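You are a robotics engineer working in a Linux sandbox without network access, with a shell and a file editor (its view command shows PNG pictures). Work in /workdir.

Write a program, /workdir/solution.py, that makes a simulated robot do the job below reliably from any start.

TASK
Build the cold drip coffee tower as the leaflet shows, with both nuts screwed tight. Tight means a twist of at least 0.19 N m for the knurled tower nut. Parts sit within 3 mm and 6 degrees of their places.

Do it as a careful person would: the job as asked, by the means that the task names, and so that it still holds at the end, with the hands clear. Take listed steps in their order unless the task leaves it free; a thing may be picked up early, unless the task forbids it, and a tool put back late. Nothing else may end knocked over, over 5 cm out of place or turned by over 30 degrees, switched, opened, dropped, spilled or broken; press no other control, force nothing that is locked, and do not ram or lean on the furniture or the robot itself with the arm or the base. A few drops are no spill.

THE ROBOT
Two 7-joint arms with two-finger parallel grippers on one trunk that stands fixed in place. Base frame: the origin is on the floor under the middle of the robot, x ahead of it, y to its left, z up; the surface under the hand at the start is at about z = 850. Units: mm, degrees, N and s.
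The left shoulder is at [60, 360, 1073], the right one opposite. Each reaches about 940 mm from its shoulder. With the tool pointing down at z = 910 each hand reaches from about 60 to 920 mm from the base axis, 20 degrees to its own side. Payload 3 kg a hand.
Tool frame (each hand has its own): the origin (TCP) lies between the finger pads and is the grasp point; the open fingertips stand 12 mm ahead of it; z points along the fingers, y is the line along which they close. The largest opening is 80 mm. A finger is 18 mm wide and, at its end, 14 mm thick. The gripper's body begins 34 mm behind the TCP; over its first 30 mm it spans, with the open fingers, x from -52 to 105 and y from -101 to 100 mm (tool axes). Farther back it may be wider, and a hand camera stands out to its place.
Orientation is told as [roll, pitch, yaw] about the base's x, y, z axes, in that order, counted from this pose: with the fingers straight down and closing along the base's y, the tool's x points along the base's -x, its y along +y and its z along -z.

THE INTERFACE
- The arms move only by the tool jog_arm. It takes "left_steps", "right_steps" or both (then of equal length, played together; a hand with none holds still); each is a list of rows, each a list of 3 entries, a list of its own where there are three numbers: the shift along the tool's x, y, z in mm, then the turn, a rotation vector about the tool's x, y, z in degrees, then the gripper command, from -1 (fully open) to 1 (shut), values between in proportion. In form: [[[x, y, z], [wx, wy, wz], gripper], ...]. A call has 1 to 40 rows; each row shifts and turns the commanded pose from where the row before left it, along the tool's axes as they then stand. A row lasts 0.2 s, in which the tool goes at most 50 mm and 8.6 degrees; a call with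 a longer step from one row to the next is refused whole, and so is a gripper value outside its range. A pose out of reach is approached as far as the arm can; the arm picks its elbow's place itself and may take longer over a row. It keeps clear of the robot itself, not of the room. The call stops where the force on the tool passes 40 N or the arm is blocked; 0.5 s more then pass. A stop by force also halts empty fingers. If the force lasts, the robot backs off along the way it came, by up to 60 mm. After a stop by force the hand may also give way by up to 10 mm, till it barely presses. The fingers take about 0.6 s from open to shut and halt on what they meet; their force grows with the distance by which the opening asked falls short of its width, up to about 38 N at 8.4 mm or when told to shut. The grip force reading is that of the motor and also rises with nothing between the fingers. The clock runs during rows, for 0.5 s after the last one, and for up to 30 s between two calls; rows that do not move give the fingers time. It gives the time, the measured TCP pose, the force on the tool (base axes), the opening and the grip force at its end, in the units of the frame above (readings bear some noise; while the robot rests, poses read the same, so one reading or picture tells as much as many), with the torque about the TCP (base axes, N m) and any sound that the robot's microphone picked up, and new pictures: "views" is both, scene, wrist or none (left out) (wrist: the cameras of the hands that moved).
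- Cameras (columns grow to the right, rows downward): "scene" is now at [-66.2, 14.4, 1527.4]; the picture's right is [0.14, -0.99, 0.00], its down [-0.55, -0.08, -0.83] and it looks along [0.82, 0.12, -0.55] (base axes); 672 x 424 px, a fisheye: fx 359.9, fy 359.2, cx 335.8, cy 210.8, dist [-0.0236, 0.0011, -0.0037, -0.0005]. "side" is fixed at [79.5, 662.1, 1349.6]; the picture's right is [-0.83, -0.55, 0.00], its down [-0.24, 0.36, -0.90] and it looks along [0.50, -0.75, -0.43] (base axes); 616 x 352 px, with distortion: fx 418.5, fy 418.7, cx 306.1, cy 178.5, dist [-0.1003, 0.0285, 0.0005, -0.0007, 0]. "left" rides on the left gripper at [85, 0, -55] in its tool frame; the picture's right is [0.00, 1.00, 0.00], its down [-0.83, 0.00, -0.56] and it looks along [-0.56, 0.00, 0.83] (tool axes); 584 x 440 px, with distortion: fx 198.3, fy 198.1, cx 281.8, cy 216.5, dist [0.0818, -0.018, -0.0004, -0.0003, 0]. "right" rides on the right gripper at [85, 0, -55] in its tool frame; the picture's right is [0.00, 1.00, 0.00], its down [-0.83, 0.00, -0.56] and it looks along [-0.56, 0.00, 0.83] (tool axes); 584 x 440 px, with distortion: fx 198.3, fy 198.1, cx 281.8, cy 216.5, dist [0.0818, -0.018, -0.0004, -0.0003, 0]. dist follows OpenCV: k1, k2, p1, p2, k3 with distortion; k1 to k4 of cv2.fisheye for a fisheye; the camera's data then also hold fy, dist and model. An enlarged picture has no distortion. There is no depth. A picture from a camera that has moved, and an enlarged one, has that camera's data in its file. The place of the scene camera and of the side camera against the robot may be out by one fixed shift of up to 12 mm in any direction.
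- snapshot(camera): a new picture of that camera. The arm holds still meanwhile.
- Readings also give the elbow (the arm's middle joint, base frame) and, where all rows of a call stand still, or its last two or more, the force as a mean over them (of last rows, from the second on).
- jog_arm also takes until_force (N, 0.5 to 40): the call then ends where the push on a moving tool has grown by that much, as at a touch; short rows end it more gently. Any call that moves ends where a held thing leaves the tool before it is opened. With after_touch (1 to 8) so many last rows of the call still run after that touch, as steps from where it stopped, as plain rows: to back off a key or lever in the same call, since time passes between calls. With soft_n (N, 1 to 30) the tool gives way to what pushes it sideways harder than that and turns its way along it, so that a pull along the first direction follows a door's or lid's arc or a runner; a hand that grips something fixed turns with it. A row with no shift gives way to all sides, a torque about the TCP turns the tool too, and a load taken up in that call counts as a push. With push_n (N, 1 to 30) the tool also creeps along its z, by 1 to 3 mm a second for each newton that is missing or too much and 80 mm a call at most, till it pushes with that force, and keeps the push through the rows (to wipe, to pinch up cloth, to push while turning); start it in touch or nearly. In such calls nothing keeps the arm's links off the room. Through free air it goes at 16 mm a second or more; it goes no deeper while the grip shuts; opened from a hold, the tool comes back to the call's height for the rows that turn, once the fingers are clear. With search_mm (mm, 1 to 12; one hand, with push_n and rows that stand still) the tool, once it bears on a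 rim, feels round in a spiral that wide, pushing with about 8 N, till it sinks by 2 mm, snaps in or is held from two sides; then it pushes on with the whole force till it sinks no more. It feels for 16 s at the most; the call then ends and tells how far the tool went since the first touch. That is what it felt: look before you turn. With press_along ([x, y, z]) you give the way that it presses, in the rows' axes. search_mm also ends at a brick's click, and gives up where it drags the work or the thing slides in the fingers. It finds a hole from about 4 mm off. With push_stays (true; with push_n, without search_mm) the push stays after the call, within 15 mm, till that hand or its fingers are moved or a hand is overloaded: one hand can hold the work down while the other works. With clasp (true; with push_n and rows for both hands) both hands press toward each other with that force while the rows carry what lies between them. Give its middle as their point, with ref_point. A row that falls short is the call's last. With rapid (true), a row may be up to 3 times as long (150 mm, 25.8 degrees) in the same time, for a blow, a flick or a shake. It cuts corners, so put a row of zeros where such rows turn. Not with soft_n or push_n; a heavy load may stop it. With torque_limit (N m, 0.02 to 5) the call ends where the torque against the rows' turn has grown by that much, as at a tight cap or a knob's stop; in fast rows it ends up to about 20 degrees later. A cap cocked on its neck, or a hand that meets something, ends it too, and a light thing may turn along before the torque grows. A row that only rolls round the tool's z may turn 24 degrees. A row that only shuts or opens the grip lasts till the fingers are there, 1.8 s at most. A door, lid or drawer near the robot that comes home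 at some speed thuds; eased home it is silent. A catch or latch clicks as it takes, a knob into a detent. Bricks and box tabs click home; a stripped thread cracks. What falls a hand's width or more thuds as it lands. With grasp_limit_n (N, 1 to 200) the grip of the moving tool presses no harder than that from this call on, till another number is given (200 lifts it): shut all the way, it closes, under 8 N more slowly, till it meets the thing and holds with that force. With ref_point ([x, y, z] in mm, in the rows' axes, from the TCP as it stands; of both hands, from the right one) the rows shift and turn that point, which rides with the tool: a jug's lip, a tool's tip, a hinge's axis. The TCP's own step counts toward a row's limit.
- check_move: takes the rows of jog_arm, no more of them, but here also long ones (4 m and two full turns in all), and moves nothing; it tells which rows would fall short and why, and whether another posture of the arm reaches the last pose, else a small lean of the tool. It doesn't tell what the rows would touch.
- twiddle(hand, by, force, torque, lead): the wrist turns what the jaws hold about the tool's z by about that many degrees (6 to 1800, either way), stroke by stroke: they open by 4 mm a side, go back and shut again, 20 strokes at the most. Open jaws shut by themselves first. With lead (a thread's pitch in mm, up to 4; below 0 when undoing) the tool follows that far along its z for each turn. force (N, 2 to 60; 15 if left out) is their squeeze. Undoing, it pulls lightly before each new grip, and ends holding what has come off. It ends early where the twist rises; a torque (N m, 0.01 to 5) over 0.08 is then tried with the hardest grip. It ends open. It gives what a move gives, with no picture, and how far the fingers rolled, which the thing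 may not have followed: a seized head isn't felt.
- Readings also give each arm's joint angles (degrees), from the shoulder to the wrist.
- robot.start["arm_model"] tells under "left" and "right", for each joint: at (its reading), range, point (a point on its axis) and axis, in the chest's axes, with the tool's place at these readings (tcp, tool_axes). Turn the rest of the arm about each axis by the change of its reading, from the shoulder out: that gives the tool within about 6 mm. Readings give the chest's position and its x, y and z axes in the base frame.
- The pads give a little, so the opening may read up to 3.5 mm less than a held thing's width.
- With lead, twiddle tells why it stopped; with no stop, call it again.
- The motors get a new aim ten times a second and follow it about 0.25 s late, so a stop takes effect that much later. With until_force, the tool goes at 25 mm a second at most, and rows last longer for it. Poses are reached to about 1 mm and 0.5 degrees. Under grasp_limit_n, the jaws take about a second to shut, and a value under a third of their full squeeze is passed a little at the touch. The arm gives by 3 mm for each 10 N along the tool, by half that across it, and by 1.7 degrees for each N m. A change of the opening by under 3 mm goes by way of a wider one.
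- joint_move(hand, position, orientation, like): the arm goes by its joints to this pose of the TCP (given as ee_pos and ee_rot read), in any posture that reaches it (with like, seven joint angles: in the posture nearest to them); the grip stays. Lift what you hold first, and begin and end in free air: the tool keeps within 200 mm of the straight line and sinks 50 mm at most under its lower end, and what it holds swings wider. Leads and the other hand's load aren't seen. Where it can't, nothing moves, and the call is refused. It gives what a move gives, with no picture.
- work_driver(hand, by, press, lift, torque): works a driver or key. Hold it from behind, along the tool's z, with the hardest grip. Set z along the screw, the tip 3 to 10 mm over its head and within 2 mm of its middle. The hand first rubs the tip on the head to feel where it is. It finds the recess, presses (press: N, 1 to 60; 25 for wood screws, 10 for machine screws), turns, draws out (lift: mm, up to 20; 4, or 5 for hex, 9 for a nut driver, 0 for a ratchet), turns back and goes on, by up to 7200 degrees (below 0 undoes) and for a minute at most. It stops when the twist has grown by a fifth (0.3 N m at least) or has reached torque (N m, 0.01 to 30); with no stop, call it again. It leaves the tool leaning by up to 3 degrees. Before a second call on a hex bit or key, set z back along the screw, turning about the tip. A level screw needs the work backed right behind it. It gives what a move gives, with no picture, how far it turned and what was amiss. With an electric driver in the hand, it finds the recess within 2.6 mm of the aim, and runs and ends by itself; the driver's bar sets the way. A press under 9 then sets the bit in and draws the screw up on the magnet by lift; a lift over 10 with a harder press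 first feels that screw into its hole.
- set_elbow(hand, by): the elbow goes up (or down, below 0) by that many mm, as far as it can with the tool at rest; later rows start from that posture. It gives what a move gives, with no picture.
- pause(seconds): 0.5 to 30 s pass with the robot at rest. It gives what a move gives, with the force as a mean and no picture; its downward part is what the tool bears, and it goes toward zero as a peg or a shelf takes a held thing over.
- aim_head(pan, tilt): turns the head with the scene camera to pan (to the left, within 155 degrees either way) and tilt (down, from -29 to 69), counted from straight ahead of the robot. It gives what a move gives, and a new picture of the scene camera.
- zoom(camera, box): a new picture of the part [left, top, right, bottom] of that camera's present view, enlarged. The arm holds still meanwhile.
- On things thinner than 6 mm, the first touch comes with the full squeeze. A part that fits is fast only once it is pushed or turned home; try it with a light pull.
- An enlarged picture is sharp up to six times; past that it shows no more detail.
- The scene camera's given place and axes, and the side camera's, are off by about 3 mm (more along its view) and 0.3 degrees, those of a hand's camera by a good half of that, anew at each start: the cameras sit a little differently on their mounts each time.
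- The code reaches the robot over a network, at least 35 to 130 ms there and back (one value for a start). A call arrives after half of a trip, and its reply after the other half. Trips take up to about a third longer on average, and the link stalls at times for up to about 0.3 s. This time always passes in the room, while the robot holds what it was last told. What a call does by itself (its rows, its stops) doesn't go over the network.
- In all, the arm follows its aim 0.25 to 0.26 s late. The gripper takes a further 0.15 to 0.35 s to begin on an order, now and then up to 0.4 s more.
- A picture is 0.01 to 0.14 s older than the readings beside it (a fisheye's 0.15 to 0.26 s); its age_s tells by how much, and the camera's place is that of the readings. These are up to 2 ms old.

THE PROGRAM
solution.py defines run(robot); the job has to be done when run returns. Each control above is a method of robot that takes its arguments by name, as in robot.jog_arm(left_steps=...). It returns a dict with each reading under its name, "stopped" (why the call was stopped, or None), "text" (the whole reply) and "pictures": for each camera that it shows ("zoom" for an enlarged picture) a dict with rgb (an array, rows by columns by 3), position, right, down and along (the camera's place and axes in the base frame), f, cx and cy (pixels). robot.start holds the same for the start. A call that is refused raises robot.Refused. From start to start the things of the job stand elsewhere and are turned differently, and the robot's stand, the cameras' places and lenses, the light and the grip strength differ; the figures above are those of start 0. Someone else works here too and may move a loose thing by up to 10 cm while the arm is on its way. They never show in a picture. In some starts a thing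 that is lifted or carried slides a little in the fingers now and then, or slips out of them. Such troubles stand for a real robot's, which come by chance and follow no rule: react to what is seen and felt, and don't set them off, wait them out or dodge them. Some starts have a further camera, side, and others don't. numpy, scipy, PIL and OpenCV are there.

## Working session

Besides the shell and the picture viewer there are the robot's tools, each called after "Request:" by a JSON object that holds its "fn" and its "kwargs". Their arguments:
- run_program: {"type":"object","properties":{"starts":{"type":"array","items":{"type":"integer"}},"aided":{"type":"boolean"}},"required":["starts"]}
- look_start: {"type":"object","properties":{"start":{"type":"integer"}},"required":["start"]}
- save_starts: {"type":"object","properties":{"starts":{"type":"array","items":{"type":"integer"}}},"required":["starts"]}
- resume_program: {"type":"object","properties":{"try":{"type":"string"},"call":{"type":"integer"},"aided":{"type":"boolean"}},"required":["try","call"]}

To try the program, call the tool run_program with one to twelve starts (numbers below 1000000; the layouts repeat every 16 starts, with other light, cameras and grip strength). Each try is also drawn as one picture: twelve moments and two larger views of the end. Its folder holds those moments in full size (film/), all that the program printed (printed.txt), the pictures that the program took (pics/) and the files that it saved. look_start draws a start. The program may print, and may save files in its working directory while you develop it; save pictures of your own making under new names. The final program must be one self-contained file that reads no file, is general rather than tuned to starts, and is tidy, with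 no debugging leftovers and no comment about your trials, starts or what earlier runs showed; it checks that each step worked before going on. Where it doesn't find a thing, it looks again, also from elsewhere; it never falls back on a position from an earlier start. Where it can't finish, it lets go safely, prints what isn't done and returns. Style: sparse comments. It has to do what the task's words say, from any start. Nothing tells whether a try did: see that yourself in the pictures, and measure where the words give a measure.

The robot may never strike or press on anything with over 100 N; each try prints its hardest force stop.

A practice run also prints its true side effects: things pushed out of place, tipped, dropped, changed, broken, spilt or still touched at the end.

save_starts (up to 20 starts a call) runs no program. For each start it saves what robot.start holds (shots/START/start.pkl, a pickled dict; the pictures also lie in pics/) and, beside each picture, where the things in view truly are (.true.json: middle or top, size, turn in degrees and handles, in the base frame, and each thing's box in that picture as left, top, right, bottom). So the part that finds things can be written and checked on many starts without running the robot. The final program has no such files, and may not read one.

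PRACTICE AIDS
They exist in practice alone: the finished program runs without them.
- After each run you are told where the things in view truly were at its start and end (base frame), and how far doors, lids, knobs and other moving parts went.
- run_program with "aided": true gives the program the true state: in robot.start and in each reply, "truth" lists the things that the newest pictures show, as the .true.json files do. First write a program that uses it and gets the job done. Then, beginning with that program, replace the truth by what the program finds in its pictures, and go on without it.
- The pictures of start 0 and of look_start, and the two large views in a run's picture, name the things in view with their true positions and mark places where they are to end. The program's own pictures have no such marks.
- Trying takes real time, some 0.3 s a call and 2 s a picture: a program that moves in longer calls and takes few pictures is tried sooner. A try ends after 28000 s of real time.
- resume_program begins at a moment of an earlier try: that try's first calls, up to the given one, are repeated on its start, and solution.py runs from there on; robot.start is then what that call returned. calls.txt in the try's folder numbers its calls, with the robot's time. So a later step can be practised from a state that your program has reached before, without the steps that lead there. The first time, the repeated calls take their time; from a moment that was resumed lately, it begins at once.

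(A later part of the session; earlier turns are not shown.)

```bash
cd /workdir; sed -n 1,420p src/70_job.py
```

```text
# ---------------------------------------------------------------- the job

@dataclass(eq=False)
class Step:
    name: str
    support: str
    place: tuple  # in the support's frame
    depth: float
    falls: tuple = (0,)


THREAD, PITCH = 7.5, 1.25  # how far a nut runs down its rod, in all and in one turn
SEATED = 0.14  # N m that a nut stands only on its seat
TWISTS = (0.28,) * 4 + (0.25, 0.25, 0.22, 0.22, 0.2, 0.2)  # N m asked of it; a weak grip slips at the first ones
SPIRAL = np.sqrt(np.arange(1, 13))[:, None] * circle(21)[np.arange(12) * 8 % 21]
STEPS = (Step('carafe', 'base', (0, 0, DECK), 8),
         Step('funnel', 'carafe', (0, 0, 66), 6),
         *(Step('column', 'base', (x, 0, DECK), ROD_TOP - DECK, (0, 15, 35)) for x in (ROD_X, -ROD_X)),
         Step('dark shelf', 'base', (0, 0, DECK + 100), ROD_TOP - DECK - 100),
         Step('grounds glass', 'dark shelf', (0, 0, 0), 10),
         Step('filter', 'grounds glass', (0, 0, 14), 58, (21, 25, 29)),  # the fingers don't fit into the glass
         Step('spreader', 'grounds glass', (0, 0, 66), 6),
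         *(Step('column', 'base', (x, 0, DECK + 110), ROD_TOP - DECK - 110, (0, 10)) for x in (ROD_X, -ROD_X)),
         Step('pale shelf', 'base', (0, 0, DECK + 210), ROD_TOP - DECK - 210),
         *(Step('nut', 'base', (x, 0, DECK + 220 + THREAD), 6.5) for x in (ROD_X, -ROD_X)),
         Step('valve', 'pale shelf', (0, 0, -14.5), 24.5),
         Step('bung', 'valve', (0, 0, 34.5), 13.5),
         Step('tank', 'bung', (0, 0, 0), 13.5),
         Step('lid', 'tank', (0, 0, 85), 7))


def differs(A, B, shape, distance, angle):
    return norm(apply(A - B, shape.middle)) > distance or norm(rotvec(inv(A) @ B)) > angle


class Job:
    def __init__(self, robot):
        self.robot, readings = robot, dict(robot.start)
        self.arms = [Arm(robot, readings, side) for side in ('left', 'right')]
        self.parts, self.built, self.terrain, self.base = [], {}, None, None
        self.detours, self.tried, self.venture = 0, [], None

    def planner(self, parked=False, daring=0, without=()):
        return Planner(self.arms, [p for p in self.parts if p not in without], self.terrain, self.tried, parked, daring)

    def arm_near(self, point):
        return self.arms[int(point[1] < 0)]

    @property
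    def carrier(self):
        return next((arm for arm in self.arms if arm.load), None)

    @property
    def loose(self):
        return [p for p in self.parts if p.seat is None and p.kind.grips]

    @property
    def needed(self):
        return [KINDS[step.name] for step in STEPS if step not in self.built]

    @property
    def tower(self):
        return Shape(*(s for p in self.parts if p.seat is not None for s in p.kind.shape.placed(p.seat)))

    def set_tower(self, T):
        for part in self.parts:
            if part.seat is not None:
                part.pose = T @ part.seat

    def screens(self, part):
        return [(p.kind.shape, p.pose) for p in self.parts if p is not part and norm((p.middle - part.middle)[:2]) < 200]

    def park(self, arm):
        if np.abs(arm.joints - arm.home_joints).max() > 10:
            self.planner().travel(arm, arm.home, arm.home_joints)

    def take_over(self, arm):
        self.park(self.arms[arm is self.arms[0]])

    # ------------------------------------------------------------ looking round

    def survey(self, arm, attempt):
        """Top views of this arm's side of the counter, from other places at each attempt."""
        self.take_over(arm)
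        views, offset = [], 45 * circle(5)[2 * attempt % 5] * (attempt > 0)
        for x, y, z, pitch in ((440, 400, 1250, 0), (440, 80, 1250, 0), (640, 230, 1215, 4)):
            planner, y = self.planner(), (y + offset[1]) * arm.outward
            goals = np.array([shift(x + offset[0] - back, y, z + back / 2) @ turn(pitch * Y) @ DOWN for back in (0, 60, 140)])
            index, q = arm.chain.postures(goals, (0,))
            for i in np.flatnonzero(planner.clearance(arm, q) > 30)[:1]:
                planner.travel(arm, goals[index[i]], q[i])
                tiles = [view for near, far in ((260, 600), (590, 1100)) for side in range(-560, 560, 280)
                         if abs(side + 140 - y) < 400
                         for view in arm.look(corners((near, side - 5, COUNTER), (far, side + 285, COUNTER)))]
                views.append(top_view(tiles, COUNTER))
        return views

    def calibrate(self, arm, earlier):
        """Finds how the camera sits on the hand, from pictures of the base taken from several sides."""
        self.take_over(arm)
        planner, views = self.planner(), []
        for goal, joints in planner.vantages(arm, self.base.pose[:3, 3], 430, 6, 1):
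            try:
                planner.travel(arm, goal, joints)
            except Blocked:
                continue
            views += arm.look(apply(self.base.pose, corners((-100, -65, 0), (100, 65, 60))))
            if len(views) in (1, 5):
                views += arm.look(apply(self.base.pose, corners((-75, -20, 150), (75, 20, ROD_TOP + 10))))
        if len(views) < 4:
            raise Trouble('the base cannot be seen from enough sides')
        twist, spread = np.zeros(12), np.array([2, 2, 2, 0.2, 0.2, 0.2, 4, 4, 3, 0.05, 0.05, 2])
        for reach in (3, 2.5, 2, 1.2, 0.7, 0.4, 0.25, 0.2, 0.2):
            mount, T = nudged(arm.mount, arm.mount, twist[:6]), nudged(self.base.pose, self.base.pose, twist[6:])
            for view in views:
                view.camera = view.tool @ mount
            lines = outlines(BASE, T, views, 4)
            twist += pull(lines, [np.dstack([-o.flow(o.view.camera), o.flow(T)]) for o in lines], reach, spread, twist)
        if edge_match(BASE, T, views) < 0.45:
            raise Trouble('the base is not where it was first seen')
        for view in earlier:
            view.camera = view.tool @ mount @ inv(view.tool @ arm.mount) @ view.camera
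        arm.mount, self.base.pose = mount, T
        return views

    def prepare(self, attempt):
        for arm in self.arms:
            arm.rise(max(1, 1240 - arm.tool[2, 3]))
        surveys = [self.survey(arm, attempt) for arm in self.arms]
        for arm, views in zip(self.arms, surveys):
            arm.cast = counter_cast(views)
            for view in views:
                view.cast = arm.cast
        views = sum(surveys, [])
        found = candidates(KINDS['base'], views, ground_grid(*WORK_AREA, COUNTER), 4)
        if not found:
            raise Trouble('the base is not in sight')
        self.base = Part(KINDS['base'], max(found, key=lambda fit: fit[0])[1], np.eye(4))
        self.parts = [self.base]
        close = sum((self.calibrate(arm, earlier) for arm, earlier in zip(self.arms[::-1], surveys[::-1])), [])
        self.base.pose = max(self.base.pose, self.base.pose @ turn(180 * Z), key=lambda T: name_plate_shows(T, views + close))
        ground = ground_grid(*WORK_AREA, self.base.pose[2, 3])
        self.parts += identify([KINDS['holder'], *self.needed], views, [ground], self.parts, [(BASE, self.base.pose)])
        self.terrain = Terrain(views, ground, self.parts)
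        self.check_fallen(self.loose)

    def look_round(self, arm, point, distance, count, *patches):
        """Pictures of each patch of spots, from several sides."""
        self.take_over(arm)
        planner, views = self.planner(), []
        for goal, joints in planner.vantages(arm, point, distance, count, 0.3):
            with suppress(Blocked):
                planner.travel(arm, goal, joints)
                views += [view for spots in patches for view in arm.look(spots)]
        return views

    def search_near(self, arm, part):
        """Looks for a part around where it was; it is forgotten if it isn't there."""
        point = np.r_[part.middle[:2], self.terrain.level]
        self.parts = [p for p in self.parts if p is not part]
        if part.middle[2] < point[2]:
            self.search_sink(part.kind)
        elif views := self.look_round(arm, point, 340, 3, point + corners((-150, -150, 0), (150, 150, 40))):
            ground = ground_grid(point - 190, point + 190, point[2])
            self.parts += identify([part.kind], views, [ground], self.parts, self.screens(part))

    def search_sink(self, kind):
        point = self.terrain.sink - BOWL_DEPTH * Z
        patches = [point + 85 * spot + corners((-105, -105, 0), (105, 105, 30)) for spot in (X + Y, X - Y, Y - X, -X - Y, 0)]
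        if views := self.look_round(self.arm_near(point), point, 450, 3, *patches):
            self.parts += identify([kind], views, [ground_grid(point - 190, point + 190, point[2])], self.parts, least=0.36)

    def search_tower(self, arm, step):
        """Looks for a missing part on its seat and on the rest of the tower."""
        part = Part(KINDS[step.name], self.seats(step)[0].pose)
        self.parts.append(part)
        foot, top = self.base.pose[:3, 3], max(ROD_TOP, part.skin[:, 2].max() - self.terrain.level)
        spots = apply(self.base.pose, corners((-100, -70, 0), (100, 70, top)))
        views = self.look_round(arm, foot + 0.6 * top * Z, 0.4 * top + 190, 4, spots)
        if self.refit_tower(arm, views) and self.inspect(arm, step, part, views):
            return self.accept(step, part)
        self.parts.remove(part)
        floors = [ground_grid(foot - 130, foot + 130, foot[2] + height) for height in np.arange(DECK, top, 16)]
        self.parts += identify([part.kind], views, floors, self.parts, self.screens(part))

    def find_tower(self, arm):
        """Looks for the tower around where it was."""
        was, tower, point = self.base.pose, self.tower, self.base.pose[:3, 3]
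        views = self.look_round(arm, point, tower.height + 240, 3, point + corners((-190, -190, 0), (190, 190, 150)))
        ground = ground_grid(point - 240, point + 240, point[2])
        rots = [turn(spin * Z) @ pose(rot=was[:3, :3]) for spin in range(-90, 90, 6)]
        seen = sightings(BASE, rots, tone_map(views, ['black', 'walnut', 'beech'], ground + DECK * Z), ground, 3)
        guesses = [was] + [T for poses in seen for T in poses[:3]]
        guesses = [seek(tower, T, views, (12, 12, 0.3, FIXED, FIXED, 7), blurs=(7, 5, 3), tries=1200)[0] for T in guesses]
        score, T = settle(tower, [was] + guesses, views, (3, 3, 0.5, 0.08, 0.08, 2))
        if score < 0.15:
            raise Trouble('the tower is not in sight')
        self.set_tower(T)

    def count(self, kind):
        return sum(p.kind is kind for p in self.loose)

    def search_all(self, attempt):
        views = sum((self.survey(arm, attempt + 1) for arm in self.arms), [])
        earlier, fixed = self.loose, [p for p in self.parts if p not in self.loose]
        self.parts = fixed + identify(self.needed, views, [self.terrain.ground], fixed, [(self.tower, self.base.pose)])
        for part in earlier:  # the tower may hide it now
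            if self.count(part.kind) < self.needed.count(part.kind) and possible(part, self.parts, 0):
                self.parts.append(part)
        self.check_fallen([p for p in self.loose if p not in earlier])

    def find(self, kind, attempt):
        """Gives whether a loose part of that kind is known, after a search if need be."""
        if self.count(kind) < (self.needed.count(kind) if attempt < 2 else 1) and not self.carrier:
            self.search_all(attempt)
        if not self.count(kind):
            self.search_sink(kind)
        return self.count(kind) > 0

    def check_fallen(self, parts):
        """Takes a closer look at what seems, from afar, to lie on its side or its head."""
        for part in parts:
            if 60 < lean(part.pose) < (120 if part.kind.reversible else 181):
                self.search_near(self.arm_near(part.middle), part)

    # ------------------------------------------------------------ taking a part

    def seats(self, step):
        support = next(p for p in self.parts if p.seat is not None and p.kind.name == step.support)
        T = pose(apply(support.pose, step.place), self.base.pose[:3, :3])
        return [Target(T, step.depth, fall, support, cost=(fall - step.falls[0]) / 5) for fall in step.falls]

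    def rests(self, part, shunned=()):
        """Places to put a part down, to take it again in a better way or with the other hand."""
        shape = part.kind.shape
        tilts = {53: 0, 66: 4, 131: 25} if shape is VALVE else {0: 0, 90: 25} if shape.height > 45 else {0: 0, 30: 5}
        if shape in (FUNNEL, SPREADER, LID):
            tilts[45] = 8

        def stretch(points):
            far = np.max([norm((points - arm.chain.points[1])[..., :2]) for arm in self.arms], 0)
            near = sum(np.maximum(300 - norm(points - other.middle), 0) for other in shunned)
            return (np.maximum(np.abs(far - 650) - 60, 0) / 35) ** 2 + near / 8

        spots = self.terrain.free_spots(min(shape.radius, 35), [p for p in self.parts if p is not part], stretch, 4)
        return [Target(pose(spot), tilt=side, cost=cost + more + 24 + 15 * self.detours)
                for spot, more in spots for tilt, cost in tilts.items() for side in {tilt, -tilt}]

    def targets(self, step, part):
        if part.kind.name == step.name:
            return [*self.seats(step), *self.rests(part), Target(None, tilt=0, cost=55 + 10 * self.detours)]
        return self.rests(part, [p for p in self.loose if p.kind.name == step.name])

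    def observe(self, arm, part, views):
        """Adds a close picture of the part to the views and fits it anew. Gives whether it is still there."""
        kind, shape = part.kind, part.kind.shape
        views += arm.look_at(part.middle, shape.size + 12)
        guesses, floors, screens = [part.pose], self.terrain.floors(part), self.screens(part)
        if lean(part.pose) > 3:
            guesses += [about(part.middle, turn(10 * part.pose[:3, :3] @ axis)) @ part.pose for axis in circle(4)]
        fits = [fit_loose(kind, guesses, views, floors, screens, 2)]
        if 180 in kind.leans and (len(views) > 1 or lean(part.pose) > 60):
            fits.append(fit_loose(kind, [fits[0][1] @ shape.flip], views, floors, screens, 2))
        score, T = max(fits, key=lambda fit: edge_match(shape, fit[1], views, screens, 0.1) * (1 + 0.03 * fit[1][2, 2]))
        if edge_match(shape, T, views[-1:], screens) / kind.usual + min(score, 0.55) < 1.1:
            return False
        part.pose = T
        return True

    def find_grip(self, parts, targets, darings, without=()):
        """The best grip; the worse it is, the longer the search goes on."""
        best = np.inf, None
        for daring, offsets in itertools.product(darings, ((0, 0), (5, 10), (10, 5))):
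            if best[0] > 25 + 7 * daring:
                found = self.planner(True, daring, without).best_grip(parts, targets, offsets)
                best = min(best, found, key=lambda choice: choice[0])
        return best[1]

    def choose_grip(self, step):
        """A grip on the step's part, or else on a part that has to make way for the hand."""
        for part in self.loose:
            if part.kind.reversible and part.pose[:3, 2] @ (Z - X / 4) < 0:
                part.pose = part.pose @ part.kind.shape.flip
        parts = [p for p in self.loose if p.kind.name == step.name]
        targets = self.targets(step, parts[0])
        if grip := self.find_grip(parts, targets, (0, 5)):
            return grip
        others = sorted(set(self.loose) - set(parts), key=lambda p: norm(p.middle - parts[0].middle) - p.kind.shape.height)
        for count, other in enumerate(others[:4], 1):
            if (self.find_grip(parts, targets, (5,), others[:count])
                    and (grip := self.find_grip([other], self.targets(step, other), (0, 5)))):
                return grip
        if grip := self.find_grip(parts, targets, (10, 14)):
            return grip
        for part in parts:
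            self.search_near(self.arm_near(part.middle), part)
        raise Trouble(f'the {step.name} cannot be gripped where it was seen')

    def pick(self, grip):
        """Gives whether the part is gripped; if not, what is known of its place has changed."""
        arm, part, shape = grip.arm, grip.part, grip.part.kind.shape
        self.take_over(arm)
        planner, planned, views = self.planner(), part.pose, []
        self.venture = arm, part.pose @ grip.grasp
        planner.travel(arm, planner.stand_off(part, part.pose @ grip.grasp), grip.joints)
        arm.opening, stand_off = grip.opening, arm.tool
        for back in (36, 0):
            if not self.observe(arm, part, views):
                arm.move((stand_off, 20))
                self.tried.append(self.venture)
                self.search_near(arm, part)
                return False
            if differs(planned, part.pose, shape, 5, 8):
                arm.move((stand_off, 20))
                return False
            goal = part.pose @ grip.grasp @ shift(z=-back)
            arm.move((goal @ shift(z=-28), 5), (goal @ shift(z=-5), 5), (goal, 2), until_force=4)
            if norm(arm.tool[:3, 3] - goal[:3, 3]) > 3.5:
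                arm.move((stand_off, 10))
                raise Trouble(f'the hand met something on its way to the {part.kind.name}')
        if not arm.take(grip):
            arm.move((stand_off, 10))
            raise Trouble(f'the fingers missed the {part.kind.name}')
        return True

    # ------------------------------------------------------------ building it in

    def refit_tower(self, arm, views):
        """Gives whether the tower stands about where it did."""
        tower, screens = self.tower, [(arm.load.kind.shape, arm.tool @ arm.hold)] if arm.load else []
        T = polish(tower, self.base.pose, views, (1.5, 1.5, 0.3, 0.05, 0.05, 1), None, screens, (2, 1.2, 0.7, 0.4, 0.2))
        if found := edge_match(tower, T, views, screens, 0.5, 0.01) > 0.36:
            self.set_tower(T)
        return found

    def refit_hold(self, arm, views):
        """Measures how the part sits between the pads, where it can only slide and swivel."""
        kind, frame, T = arm.load.kind, arm.tool @ shift(z=3), arm.tool @ arm.hold
        spin = 1 if kind.period else 0.15
        kept = polish(kind.shape, T, views, (0.5, 0.15, 0.5, 0.3, 0.7, spin), frame, (), (0.8, 0.4, 0.2, 0.1))
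        spread = (4, 0.2, 4, 0.4, 7, 2 * spin)
        slid = polish(kind.shape, seek(kind.shape, T, views, spread, frame, tries=1500)[0], views, spread, frame, (),
                      (0.8, 0.4, 0.2, 0.1))
        fits = [edge_match(kind.shape, T, views, slack=0.15) for T in (kept, slid)]
        arm.hold = inv(arm.tool) @ (slid if fits[1] > 1.2 * fits[0] else kept)

    def hand_over(self, arm, step):
        """Passes the part to the other hand, which takes it from its top."""
        part, other = arm.load, self.arms[arm is self.arms[0]]
        self.refit_hold(arm, arm.look_at(apply(arm.tool @ arm.hold, part.kind.shape.middle), part.kind.shape.size + 12))
        self.detours += 1
        tool, joints, grip = self.planner(parked=True).meeting(arm, other, self.targets(step, part))
        self.planner().travel(arm, tool, joints)
        part.pose = arm.tool @ arm.hold
        self.planner().travel(other, part.pose @ grip.grasp @ shift(z=-STAND_OFF), grip.joints)
        try:
            other.grip(grip.opening)
            other.glide(part.pose @ grip.grasp)
            if other.take(grip):
                self.release(arm, 10)
        finally:
            idle = other if arm.load else arm
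            idle.glide(idle.aim @ shift(z=-STAND_OFF))
            self.park(idle)

    def carry(self, step):
        """Brings the part over its seat, or else over a free spot. Gives the arm, that target and the tool's pose at it."""
        part, shape = self.carrier.load, self.carrier.load.kind.shape
        for _ in range(5):
            arm, planner, stood = self.carrier, self.planner(daring=5), self.base.pose
            held, found = arm.hold, planner.best_release(arm, arm.width + 1, self.targets(step, part))
            if not found:
                raise Trouble(f'there is no way to put the {part.kind.name} down')
            target, tool, joints = found
            if target.pose is None:
                self.hand_over(arm, step)
                continue
            self.venture = arm, tool
            planner.travel(arm, shift(z=planner.entry(target)) @ tool, joints)
            self.refit_hold(arm, arm.look_at(apply(arm.tool @ arm.hold, shape.middle), shape.size + 12))
            if target.tilt is None and not self.refit_tower(arm, arm.look(self.base.skin)):
                self.find_tower(arm)
                if differs(stood, self.base.pose, BASE, 3, 3):
                    continue
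                planner.travel(arm, shift(z=planner.entry(target)) @ tool, joints)
            if not differs(held, arm.hold, shape, 2.5, 4):
                return arm, target, tool
        raise Trouble(f'the {part.kind.name} does not stay put in the fingers')

    def seated_tool(self, arm, target):
        """The tool pose nearest to the present one that seats the held part."""
        now = arm.tool @ arm.hold
        rot = align(now[:3, 2], target.pose[:3, 2]) @ now
        if period := arm.load.kind.period:
            miss = wrap(heading(target.pose[:3, 0]) - heading(rot[:3, 0]), period)
            rot = turn(miss * (abs(miss) < 12) * target.pose[:3, 2]) @ rot
        return pose(target.pose[:3, 3], rot[:3, :3]) @ inv(arm.hold)

    def line_up(self, arm, step):
        """Measures the held part against the tower from just above. Gives the tool's pose with the part seated."""
        shape = arm.load.kind.shape
        for _ in range(3):
            hover = shift(z=step.depth + 9) @ self.seated_tool(arm, self.seats(step)[0])
            if arm.tool[2, 3] > hover[2, 3] + 12:
                arm.reach(shift(z=arm.tool[2, 3] - hover[2, 3]) @ hover)
                if arm.move((hover, 40), until_force=5):
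                    raise Trouble(f'something is in the way of the {step.name}')
            else:
                arm.reach(hover)
            mouth = self.seats(step)[0].pose[:3, 3] + step.depth * Z
            views = arm.look(self.base.skin) + arm.look_at(mouth + 8 * Z, shape.radius + 14)
            self.refit_hold(arm, views + (arm.look(apply(arm.tool @ arm.hold, shape.skin)) if shape.height > 40 else []))
            self.refit_tower(arm, views)
            goal = self.seated_tool(arm, self.seats(step)[0])
            if norm((goal - hover)[:2, 3]) < 2.5:
                break
        return goal

    def insert(self, arm, step, fall):
        """Lowers the held part onto its seat. If it meets the rim it is rubbed round on it, or else dabbed."""
```

```bash
cd /workdir; sed -n 420,620p src/70_job.py; cat src/50_arm.py
```

```text
        """Lowers the held part onto its seat. If it meets the rim it is rubbed round on it, or else dabbed."""
        depth, bottom = step.depth, fall - 1.5 * (step.name == 'nut')
        for attempt in range(4):
            goal = centre = self.line_up(arm, step)
            arm.call('pause', arm.aim, seconds=0.5)
            free = arm.support
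            entered = arm.lower(goal, depth + np.array([2, -0.5, -2, -4]), free)
            heights = arm.tool[2, 3] - goal[2, 3] + np.array([2.5] * (attempt % 2) + [-1.1, -2.5])
            for offset in (0.45 + 0.2 * (attempt // 2)) * SPIRAL:
                if entered:
                    break
                goal = pose(offset) @ centre
                entered = arm.lower(goal, heights, free)
            if entered:
                stride = 16 if step.name == 'column' else 6
                arm.lower(goal, [*np.arange(depth - 9, bottom + 3, -stride), bottom + 2, bottom], free + 2)
            left = arm.tool[2, 3] - goal[2, 3]
            if left < fall + np.clip(depth / 18 + attempt, 2.5, depth - 2.5):
                return
            arm.glide(shift(z=max(1, depth + 6 - left)) @ arm.aim)
        raise Trouble(f'the {step.name} does not go onto its seat')

    def release(self, arm, room):
        arm.load.pose, arm.load = arm.tool @ arm.hold, None
        arm.grip(arm.width + room)

    def inspect(self, arm, step, part, views):
        """Whether the part sits where it belongs. If it is seen to sit otherwise, that pose is kept."""
        shape, seat, screens = part.kind.shape, self.seats(step)[0].pose, self.screens(part)
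        body = VALVE_BODY if shape is VALVE else shape
        seated = polish(body, seat, views, (0.7, 0.7, 0.3, 0.1, 0.1, FIXED), None, screens, (1, 0.6, 0.3, 0.2))
        loose = settle(body, [seated, shift(z=4) @ seated], views, (1.5, 1.5, 2, 4, 4, FIXED), screens)[1]
        fit, rival = (edge_match(body, T, views, screens) / part.kind.usual for T in (seated, loose))
        if rival > max(1.2 * fit, 0.7) and differs(seated, loose, body, 2.5, 5):
            part.pose = loose
            return False
        if fit < 0.6:
            return False
        if shape is VALVE:
            spun, clarity = find_knob(seated, views, screens)
            if clarity > 0.1:
                part.pose = spun
            return clarity > 0.1 and not differs(seat, spun, shape, 3, 3.5)
        part.pose = seated
        return True

    def put_down(self, arm, tool):
        above = arm.aim
        arm.move((shift(z=8) @ tool, 40), (shift(z=-5) @ tool, 1), until_force=3)
        self.release(arm, 20)
        arm.rise(above[2, 3] - arm.tool[2, 3])
        self.detours += 1

    def fit_in(self, step):
        """One go at a step."""
        if not self.carrier:
            if not self.pick(grip := self.choose_grip(step)):
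                return
            grip.arm.rise(self.planner().lift(grip.part))
        part, (arm, target, tool) = self.carrier.load, self.carry(step)
        if target.tilt is not None:
            return self.put_down(arm, tool)
        above = arm.tool[2, 3]
        try:
            self.insert(arm, step, target.fall)
            self.release(arm, 10)
            arm.rise(35)
            if step.name == 'nut':  # it is checked by feel as it is screwed down
                return self.accept(step, part)
            views = arm.look(self.base.skin) + arm.look_at(part.middle, part.kind.shape.size + 15)
        finally:
            arm.rise(max(15, above - arm.tool[2, 3]))
        self.refit_tower(arm, views)
        if not self.inspect(arm, step, part, views[-1:]):
            spots = part.middle + (part.kind.shape.size + 10) * corners(-np.ones(3), np.ones(3))
            views = self.look_round(arm, part.middle, self.planner().top - part.middle[2] + 170, 3, spots)
            if not self.inspect(arm, step, part, views):
                return
        self.accept(step, part)

    def accept(self, step, part):
        part.seat, self.built[step] = inv(self.base.pose) @ part.pose, part

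    # ------------------------------------------------------------ screwing a nut down

    def stroke(self, grip, twist, sweep=STROKE):
        """Turns the nut a little with the hardest grip. Gives whether it stood that twist."""
        first, last = (grip.part.pose @ turn(side * sweep / 2 * Z) @ grip.grasp for side in (1, -1))
        grip.arm.move((first, 10))
        grip.arm.reach(first)
        grip.arm.grip(0)
        stopped = grip.arm.move((last, 10), torque_limit=twist - min(0, grip.arm.twist + 0.02))
        grip.arm.grip(40)
        return 'torque' in str(stopped)

    def run_down(self, grip, left):
        """Turns the nut on, of which so many turns are left. Gives by how many, and the reason if it was stopped."""
        arm = grip.arm
        if lean(grip.grasp) < 179:
            return STROKE / 360, self.stroke(grip, 0.22)
        turns = left - 1.5 if left > 2 else max(left, 0) + 1.5  # the seat is only felt in a call that begins loose
        reply = arm.call('twiddle', hand=arm.side, by=360 * turns, force=15, torque=TWISTS[0], lead=PITCH)
        arm.swing(pose(arm.tool[:3, 3], (grip.part.pose @ grip.grasp)[:3, :3]), grip.joints)
        return max(abs(reply['fingers rolled']) / 360, 0.5), reply['stopped']

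    def screw(self, step):
        """Runs the nut down its rod until the twist says that it is tight."""
        nut = self.built[step]
        turns = first = max(0, step.place[2] - nut.seat[2, 3]) / PITCH
        nut.pose = shift(z=-PITCH * turns) @ self.seats(step)[0].pose
        grip = self.planner(parked=True).turning_grip(nut)
        arm, twists, seated = grip.arm, list(TWISTS), False
        self.take_over(arm)
        self.venture = arm, nut.pose @ grip.grasp
        self.planner().travel(arm, shift(z=32) @ nut.pose @ grip.grasp, grip.joints)
        arm.grip(40)
        try:
            while twists and turns < 3 * THREAD / PITCH:
                nut.seat = shift(z=-min(THREAD, PITCH * turns)) @ pose(step.place)
                self.set_tower(self.base.pose)
                self.refit_tower(arm, arm.look(self.base.skin))
                arm.glide(pose(apply(nut.pose, grip.grasp[:3, 3]), arm.aim[:3, :3]))
                if turns == first and not arm.feels(grip.width):
                    arm.lost, nut.seat = self.built.pop(step), None
                    raise Trouble('the nut is not on its rod')
                if not seated and turns >= THREAD / PITCH:
                    seated = self.stroke(grip, SEATED)
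                sweep = STROKE - 15 * (len(twists) % 4)  # so that the pads meet the knurl differently each time
                if seated and self.stroke(grip, twists.pop(0), sweep):
                    return
                if not seated:
                    more, seated = self.run_down(grip, THREAD / PITCH - turns)
                    turns += more
                    if 'rose to the torque' in str(seated):
                        return
            raise Trouble('the nut does not come tight')
        finally:
            arm.grip(40)
            arm.rise(45)

    # ------------------------------------------------------------ the whole

    def recover(self, step):
        """Looks for a part that has slipped out of the fingers."""
        for arm in self.arms:
            if part := arm.lost:
                arm.lost, count = None, len(self.parts)
                by_tower = norm((part.middle - self.base.middle)[:2]) < 170 and part.kind.name == step.name
                arm.grip(min(part.kind.grips[0][0], 30))
                if by_tower:
                    arm.rise(max(15, self.planner().top + 60 - arm.tool[2, 3]))
                    self.parts.remove(part)
                    self.search_tower(arm, step)
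                if not by_tower or len(self.parts) < count:
                    self.search_near(arm, part)

    def work_on(self, step):
        self.detours, self.tried = 0, []
        for attempt in range(14):
            self.venture = None
            try:
                self.recover(step)
                if step not in self.built and self.find(KINDS[step.name], attempt):
                    self.fit_in(step)
                if step in self.built:
                    return self.screw(step) if step.name == 'nut' else None
            except Trouble as trouble:
                print(f'{trouble}; trying again')
                self.tried += [self.venture] if self.venture else []
        raise Trouble(f'the {step.name} could not be built in')

    def build(self):
        for attempt in range(4):
            try:
                self.prepare(attempt)
                break
            except Trouble as trouble:
                print(f'{trouble}; looking again')
        else:
            raise Trouble('the base could not be found')
        for step in STEPS[len(self.built):]:
            self.work_on(step)

    def let_go(self):
        for arm in self.arms:
            with suppress(Trouble):
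                if arm.load and (found := (planner := self.planner()).best_release(arm, arm.width + 1, self.rests(arm.load))):
                    target, tool, joints = found
                    planner.travel(arm, shift(z=planner.entry(target)) @ tool, joints)
                    self.put_down(arm, tool)
                self.park(arm)


def run(robot):
    job = Job(robot)
    try:
        job.build()
    except (Trouble, robot.Refused) as trouble:
        print(f'Stopped: {trouble}. Not built in:', ', '.join(step.name for step in STEPS if step not in job.built))
    job.let_go()
# ---------------------------------------------------------------- one arm

class Arm:
    def __init__(self, robot, readings, side):
        self.robot, self.readings, self.side = robot, readings, side
        self.chain, self.lens = Chain(robot.start, side), robot.start['pictures'][side]
        self.outward = -self.chain.inward
        self.mount, self.cast = CAMERA_MOUNT, (0, 0)
        self.opening, self.aim = 80, self.tool
        self.load = self.hold = None  # the part in the hand, and its pose in the tool frame
        self.lost = None
        self.home = shift(360, 480 * self.outward, 1290) @ DOWN
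        self.home_joints = self.chain.postures(self.home[None], (0,))[1][0]

    @property
    def tool(self):
        angles = self.readings[self.side + '_ee_rot']
        return pose(self.readings[self.side + '_ee_pos'], Rotation.from_euler('xyz', angles, True).as_matrix()) @ DOWN

    @property
    def joints(self):
        return np.array(self.readings[self.side + '_joint angles'])

    @property
    def width(self):
        return self.readings[self.side + '_width']

    @property
    def support(self):
        """The upward force on the tool."""
        return self.readings[self.side + '_ft_force'][2]

    @property
    def twist(self):
        """The torque on the tool about the vertical."""
        return self.readings[self.side + '_ft_torque'][2]

    def call(self, control, aim=None, **arguments):
        reply = getattr(self.robot, control)(**arguments)
        self.readings.update(reply)
        self.aim = self.tool if aim is None or reply['stopped'] or norm((aim - self.tool)[:3, 3]) > 4 else aim
        if self.load and self.opening == 0 and (self.width < 4 or 'left the tool' in str(reply['stopped'])):
            self.load.pose = self.tool @ self.hold
            self.lost, self.load = self.load, None
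            raise Trouble(f'the {self.lost.kind.name} slipped out of the fingers')
        return reply

    def move(self, *legs, **options):
        """Goes straight to each (pose, mm per row) in turn. Gives the reason if it was stopped."""
        poses = [self.aim]
        for goal, stride in legs:
            start = poses[-1]
            count = 1 + int(max(norm(goal[:3, 3] - start[:3, 3]) / stride, norm(rotvec(inv(start) @ goal)) / 6))
            poses += [blend(start, goal, (i + 1) / count) for i in range(count)]
        steps = [inv(a) @ b for a, b in itertools.pairwise(poses)]
        rows = [[step[:3, 3].round(4).tolist(), rotvec(step).round(4).tolist(), 1 - self.opening / 40] for step in steps]
        for i in range(0, len(rows), 40):
            reply = self.call('jog_arm', poses[:i + 41][-1], **{self.side + '_steps': rows[i:i + 40]}, **options)
            if reply['stopped']:
                break
        return reply['stopped']

    def reach(self, goal):
        """A short move that ends more exactly than rows do."""
        now = self.joints[None]
        self.swing(goal, self.chain.solve(now, self.chain.forward(now)[0] @ inv(self.tool) @ goal)[0][0], 0)

    def glide(self, goal):
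        """Keeps to the straight line more closely than rows do."""
        start, count = self.aim, 1 + int(norm((goal - self.aim)[:3, 3]) / 18)
        for i in range(count):
            self.reach(blend(start, goal, (i + 1) / count))

    def lower(self, goal, heights, free):
        """Steps down to these heights over the goal. Gives whether nothing came in the way."""
        for height in heights:
            self.reach(shift(z=height) @ goal)
            if self.support - free + 3 * (self.tool[2, 3] - goal[2, 3] - height) > 5 and self.support - free > 1.5:
                return False
        return True

    def rise(self, height):
        self.move((shift(z=min(height, 12)) @ self.aim, 6), (shift(z=height) @ self.aim, 22))

    def grip(self, opening):
        self.opening = float(np.clip(opening, 0, 80))
        self.move((self.aim, 1))

    def take(self, grip):
        """Shuts the fingers, which centres the part between them. Gives whether it is there."""
        self.grip(0)
        if not -4 < self.width - grip.width < 2:
            self.grip(grip.opening)
            return False
        hold = inv(self.tool) @ grip.part.pose
        pinch = apply(hold, apply(grip.grasp, 3 * Z))
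        self.load, self.hold = grip.part, shift(y=-pinch[1]) @ about(pinch, align(hold[:3, 2], hold[:3, 2] * (1, 0, 1))) @ hold
        return True

    def feels(self, width):
        """Whether something of that width is between the fingers."""
        opening = self.opening
        self.grip(0)
        found = abs(self.width - width) < 3
        self.grip(opening)
        return found

    def swing(self, goal, joints, splits=2):
        angles = Rotation.from_matrix((goal @ DOWN)[:3, :3]).as_euler('xyz', True)
        try:
            stopped = self.call('joint_move', goal, hand=self.side, position=goal[:3, 3].tolist(),
                                orientation=angles.tolist(), like=joints.tolist())['stopped']
        except self.robot.Refused as refusal:
            if not splits:
                raise Blocked(f'the {self.side} arm cannot go there: {refusal}') from None
            halfway = (self.joints + joints) / 2
            self.swing(self.chain.forward(halfway[None])[0][0], halfway, splits - 1)
            return self.swing(goal, joints, splits - 1)
        if stopped:
            raise Trouble(f'the {self.side} arm was stopped: {stopped}')

    def look(self, points):
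        """A list with an enlarged picture of the points; empty if they are out of view."""
        lens, camera = self.lens, self.tool @ self.mount
        ahead = apply(inv(camera), points)
        xy = ahead[:, :2] / np.maximum(ahead[:, 2:], 1)
        xy /= np.maximum(1, norm(xy)[:, None] / 1.7)
        r2 = norm(xy)[:, None] ** 2
        uv = xy * (1 + lens['dist'][0] * r2 + lens['dist'][1] * r2 ** 2) * lens['f'] + (lens['cx'], lens['cy'])
        size = np.array(lens['rgb'].shape[1::-1])
        low, high = np.clip([uv.min(0), uv.max(0)], 0, size)
        if (high - low).min() < 10:
            return []
        pad = np.maximum(size / 6 - (high - low), 0) / 2
        box = np.clip([low - pad, high + pad], 0, size).ravel()
        picture = self.robot.zoom(camera=self.side, box=box.tolist())['pictures']['zoom']
        return [View(picture['rgb'], camera, picture['f'], (picture['cx'], picture['cy']), self.tool, self.width, self.cast)]

    def look_at(self, point, radius):
        return self.look(point + radius * np.vstack([circle(8), Z, -Z, circle(8)[:, [0, 2, 1]], circle(8)[:, [2, 0, 1]]]))
```

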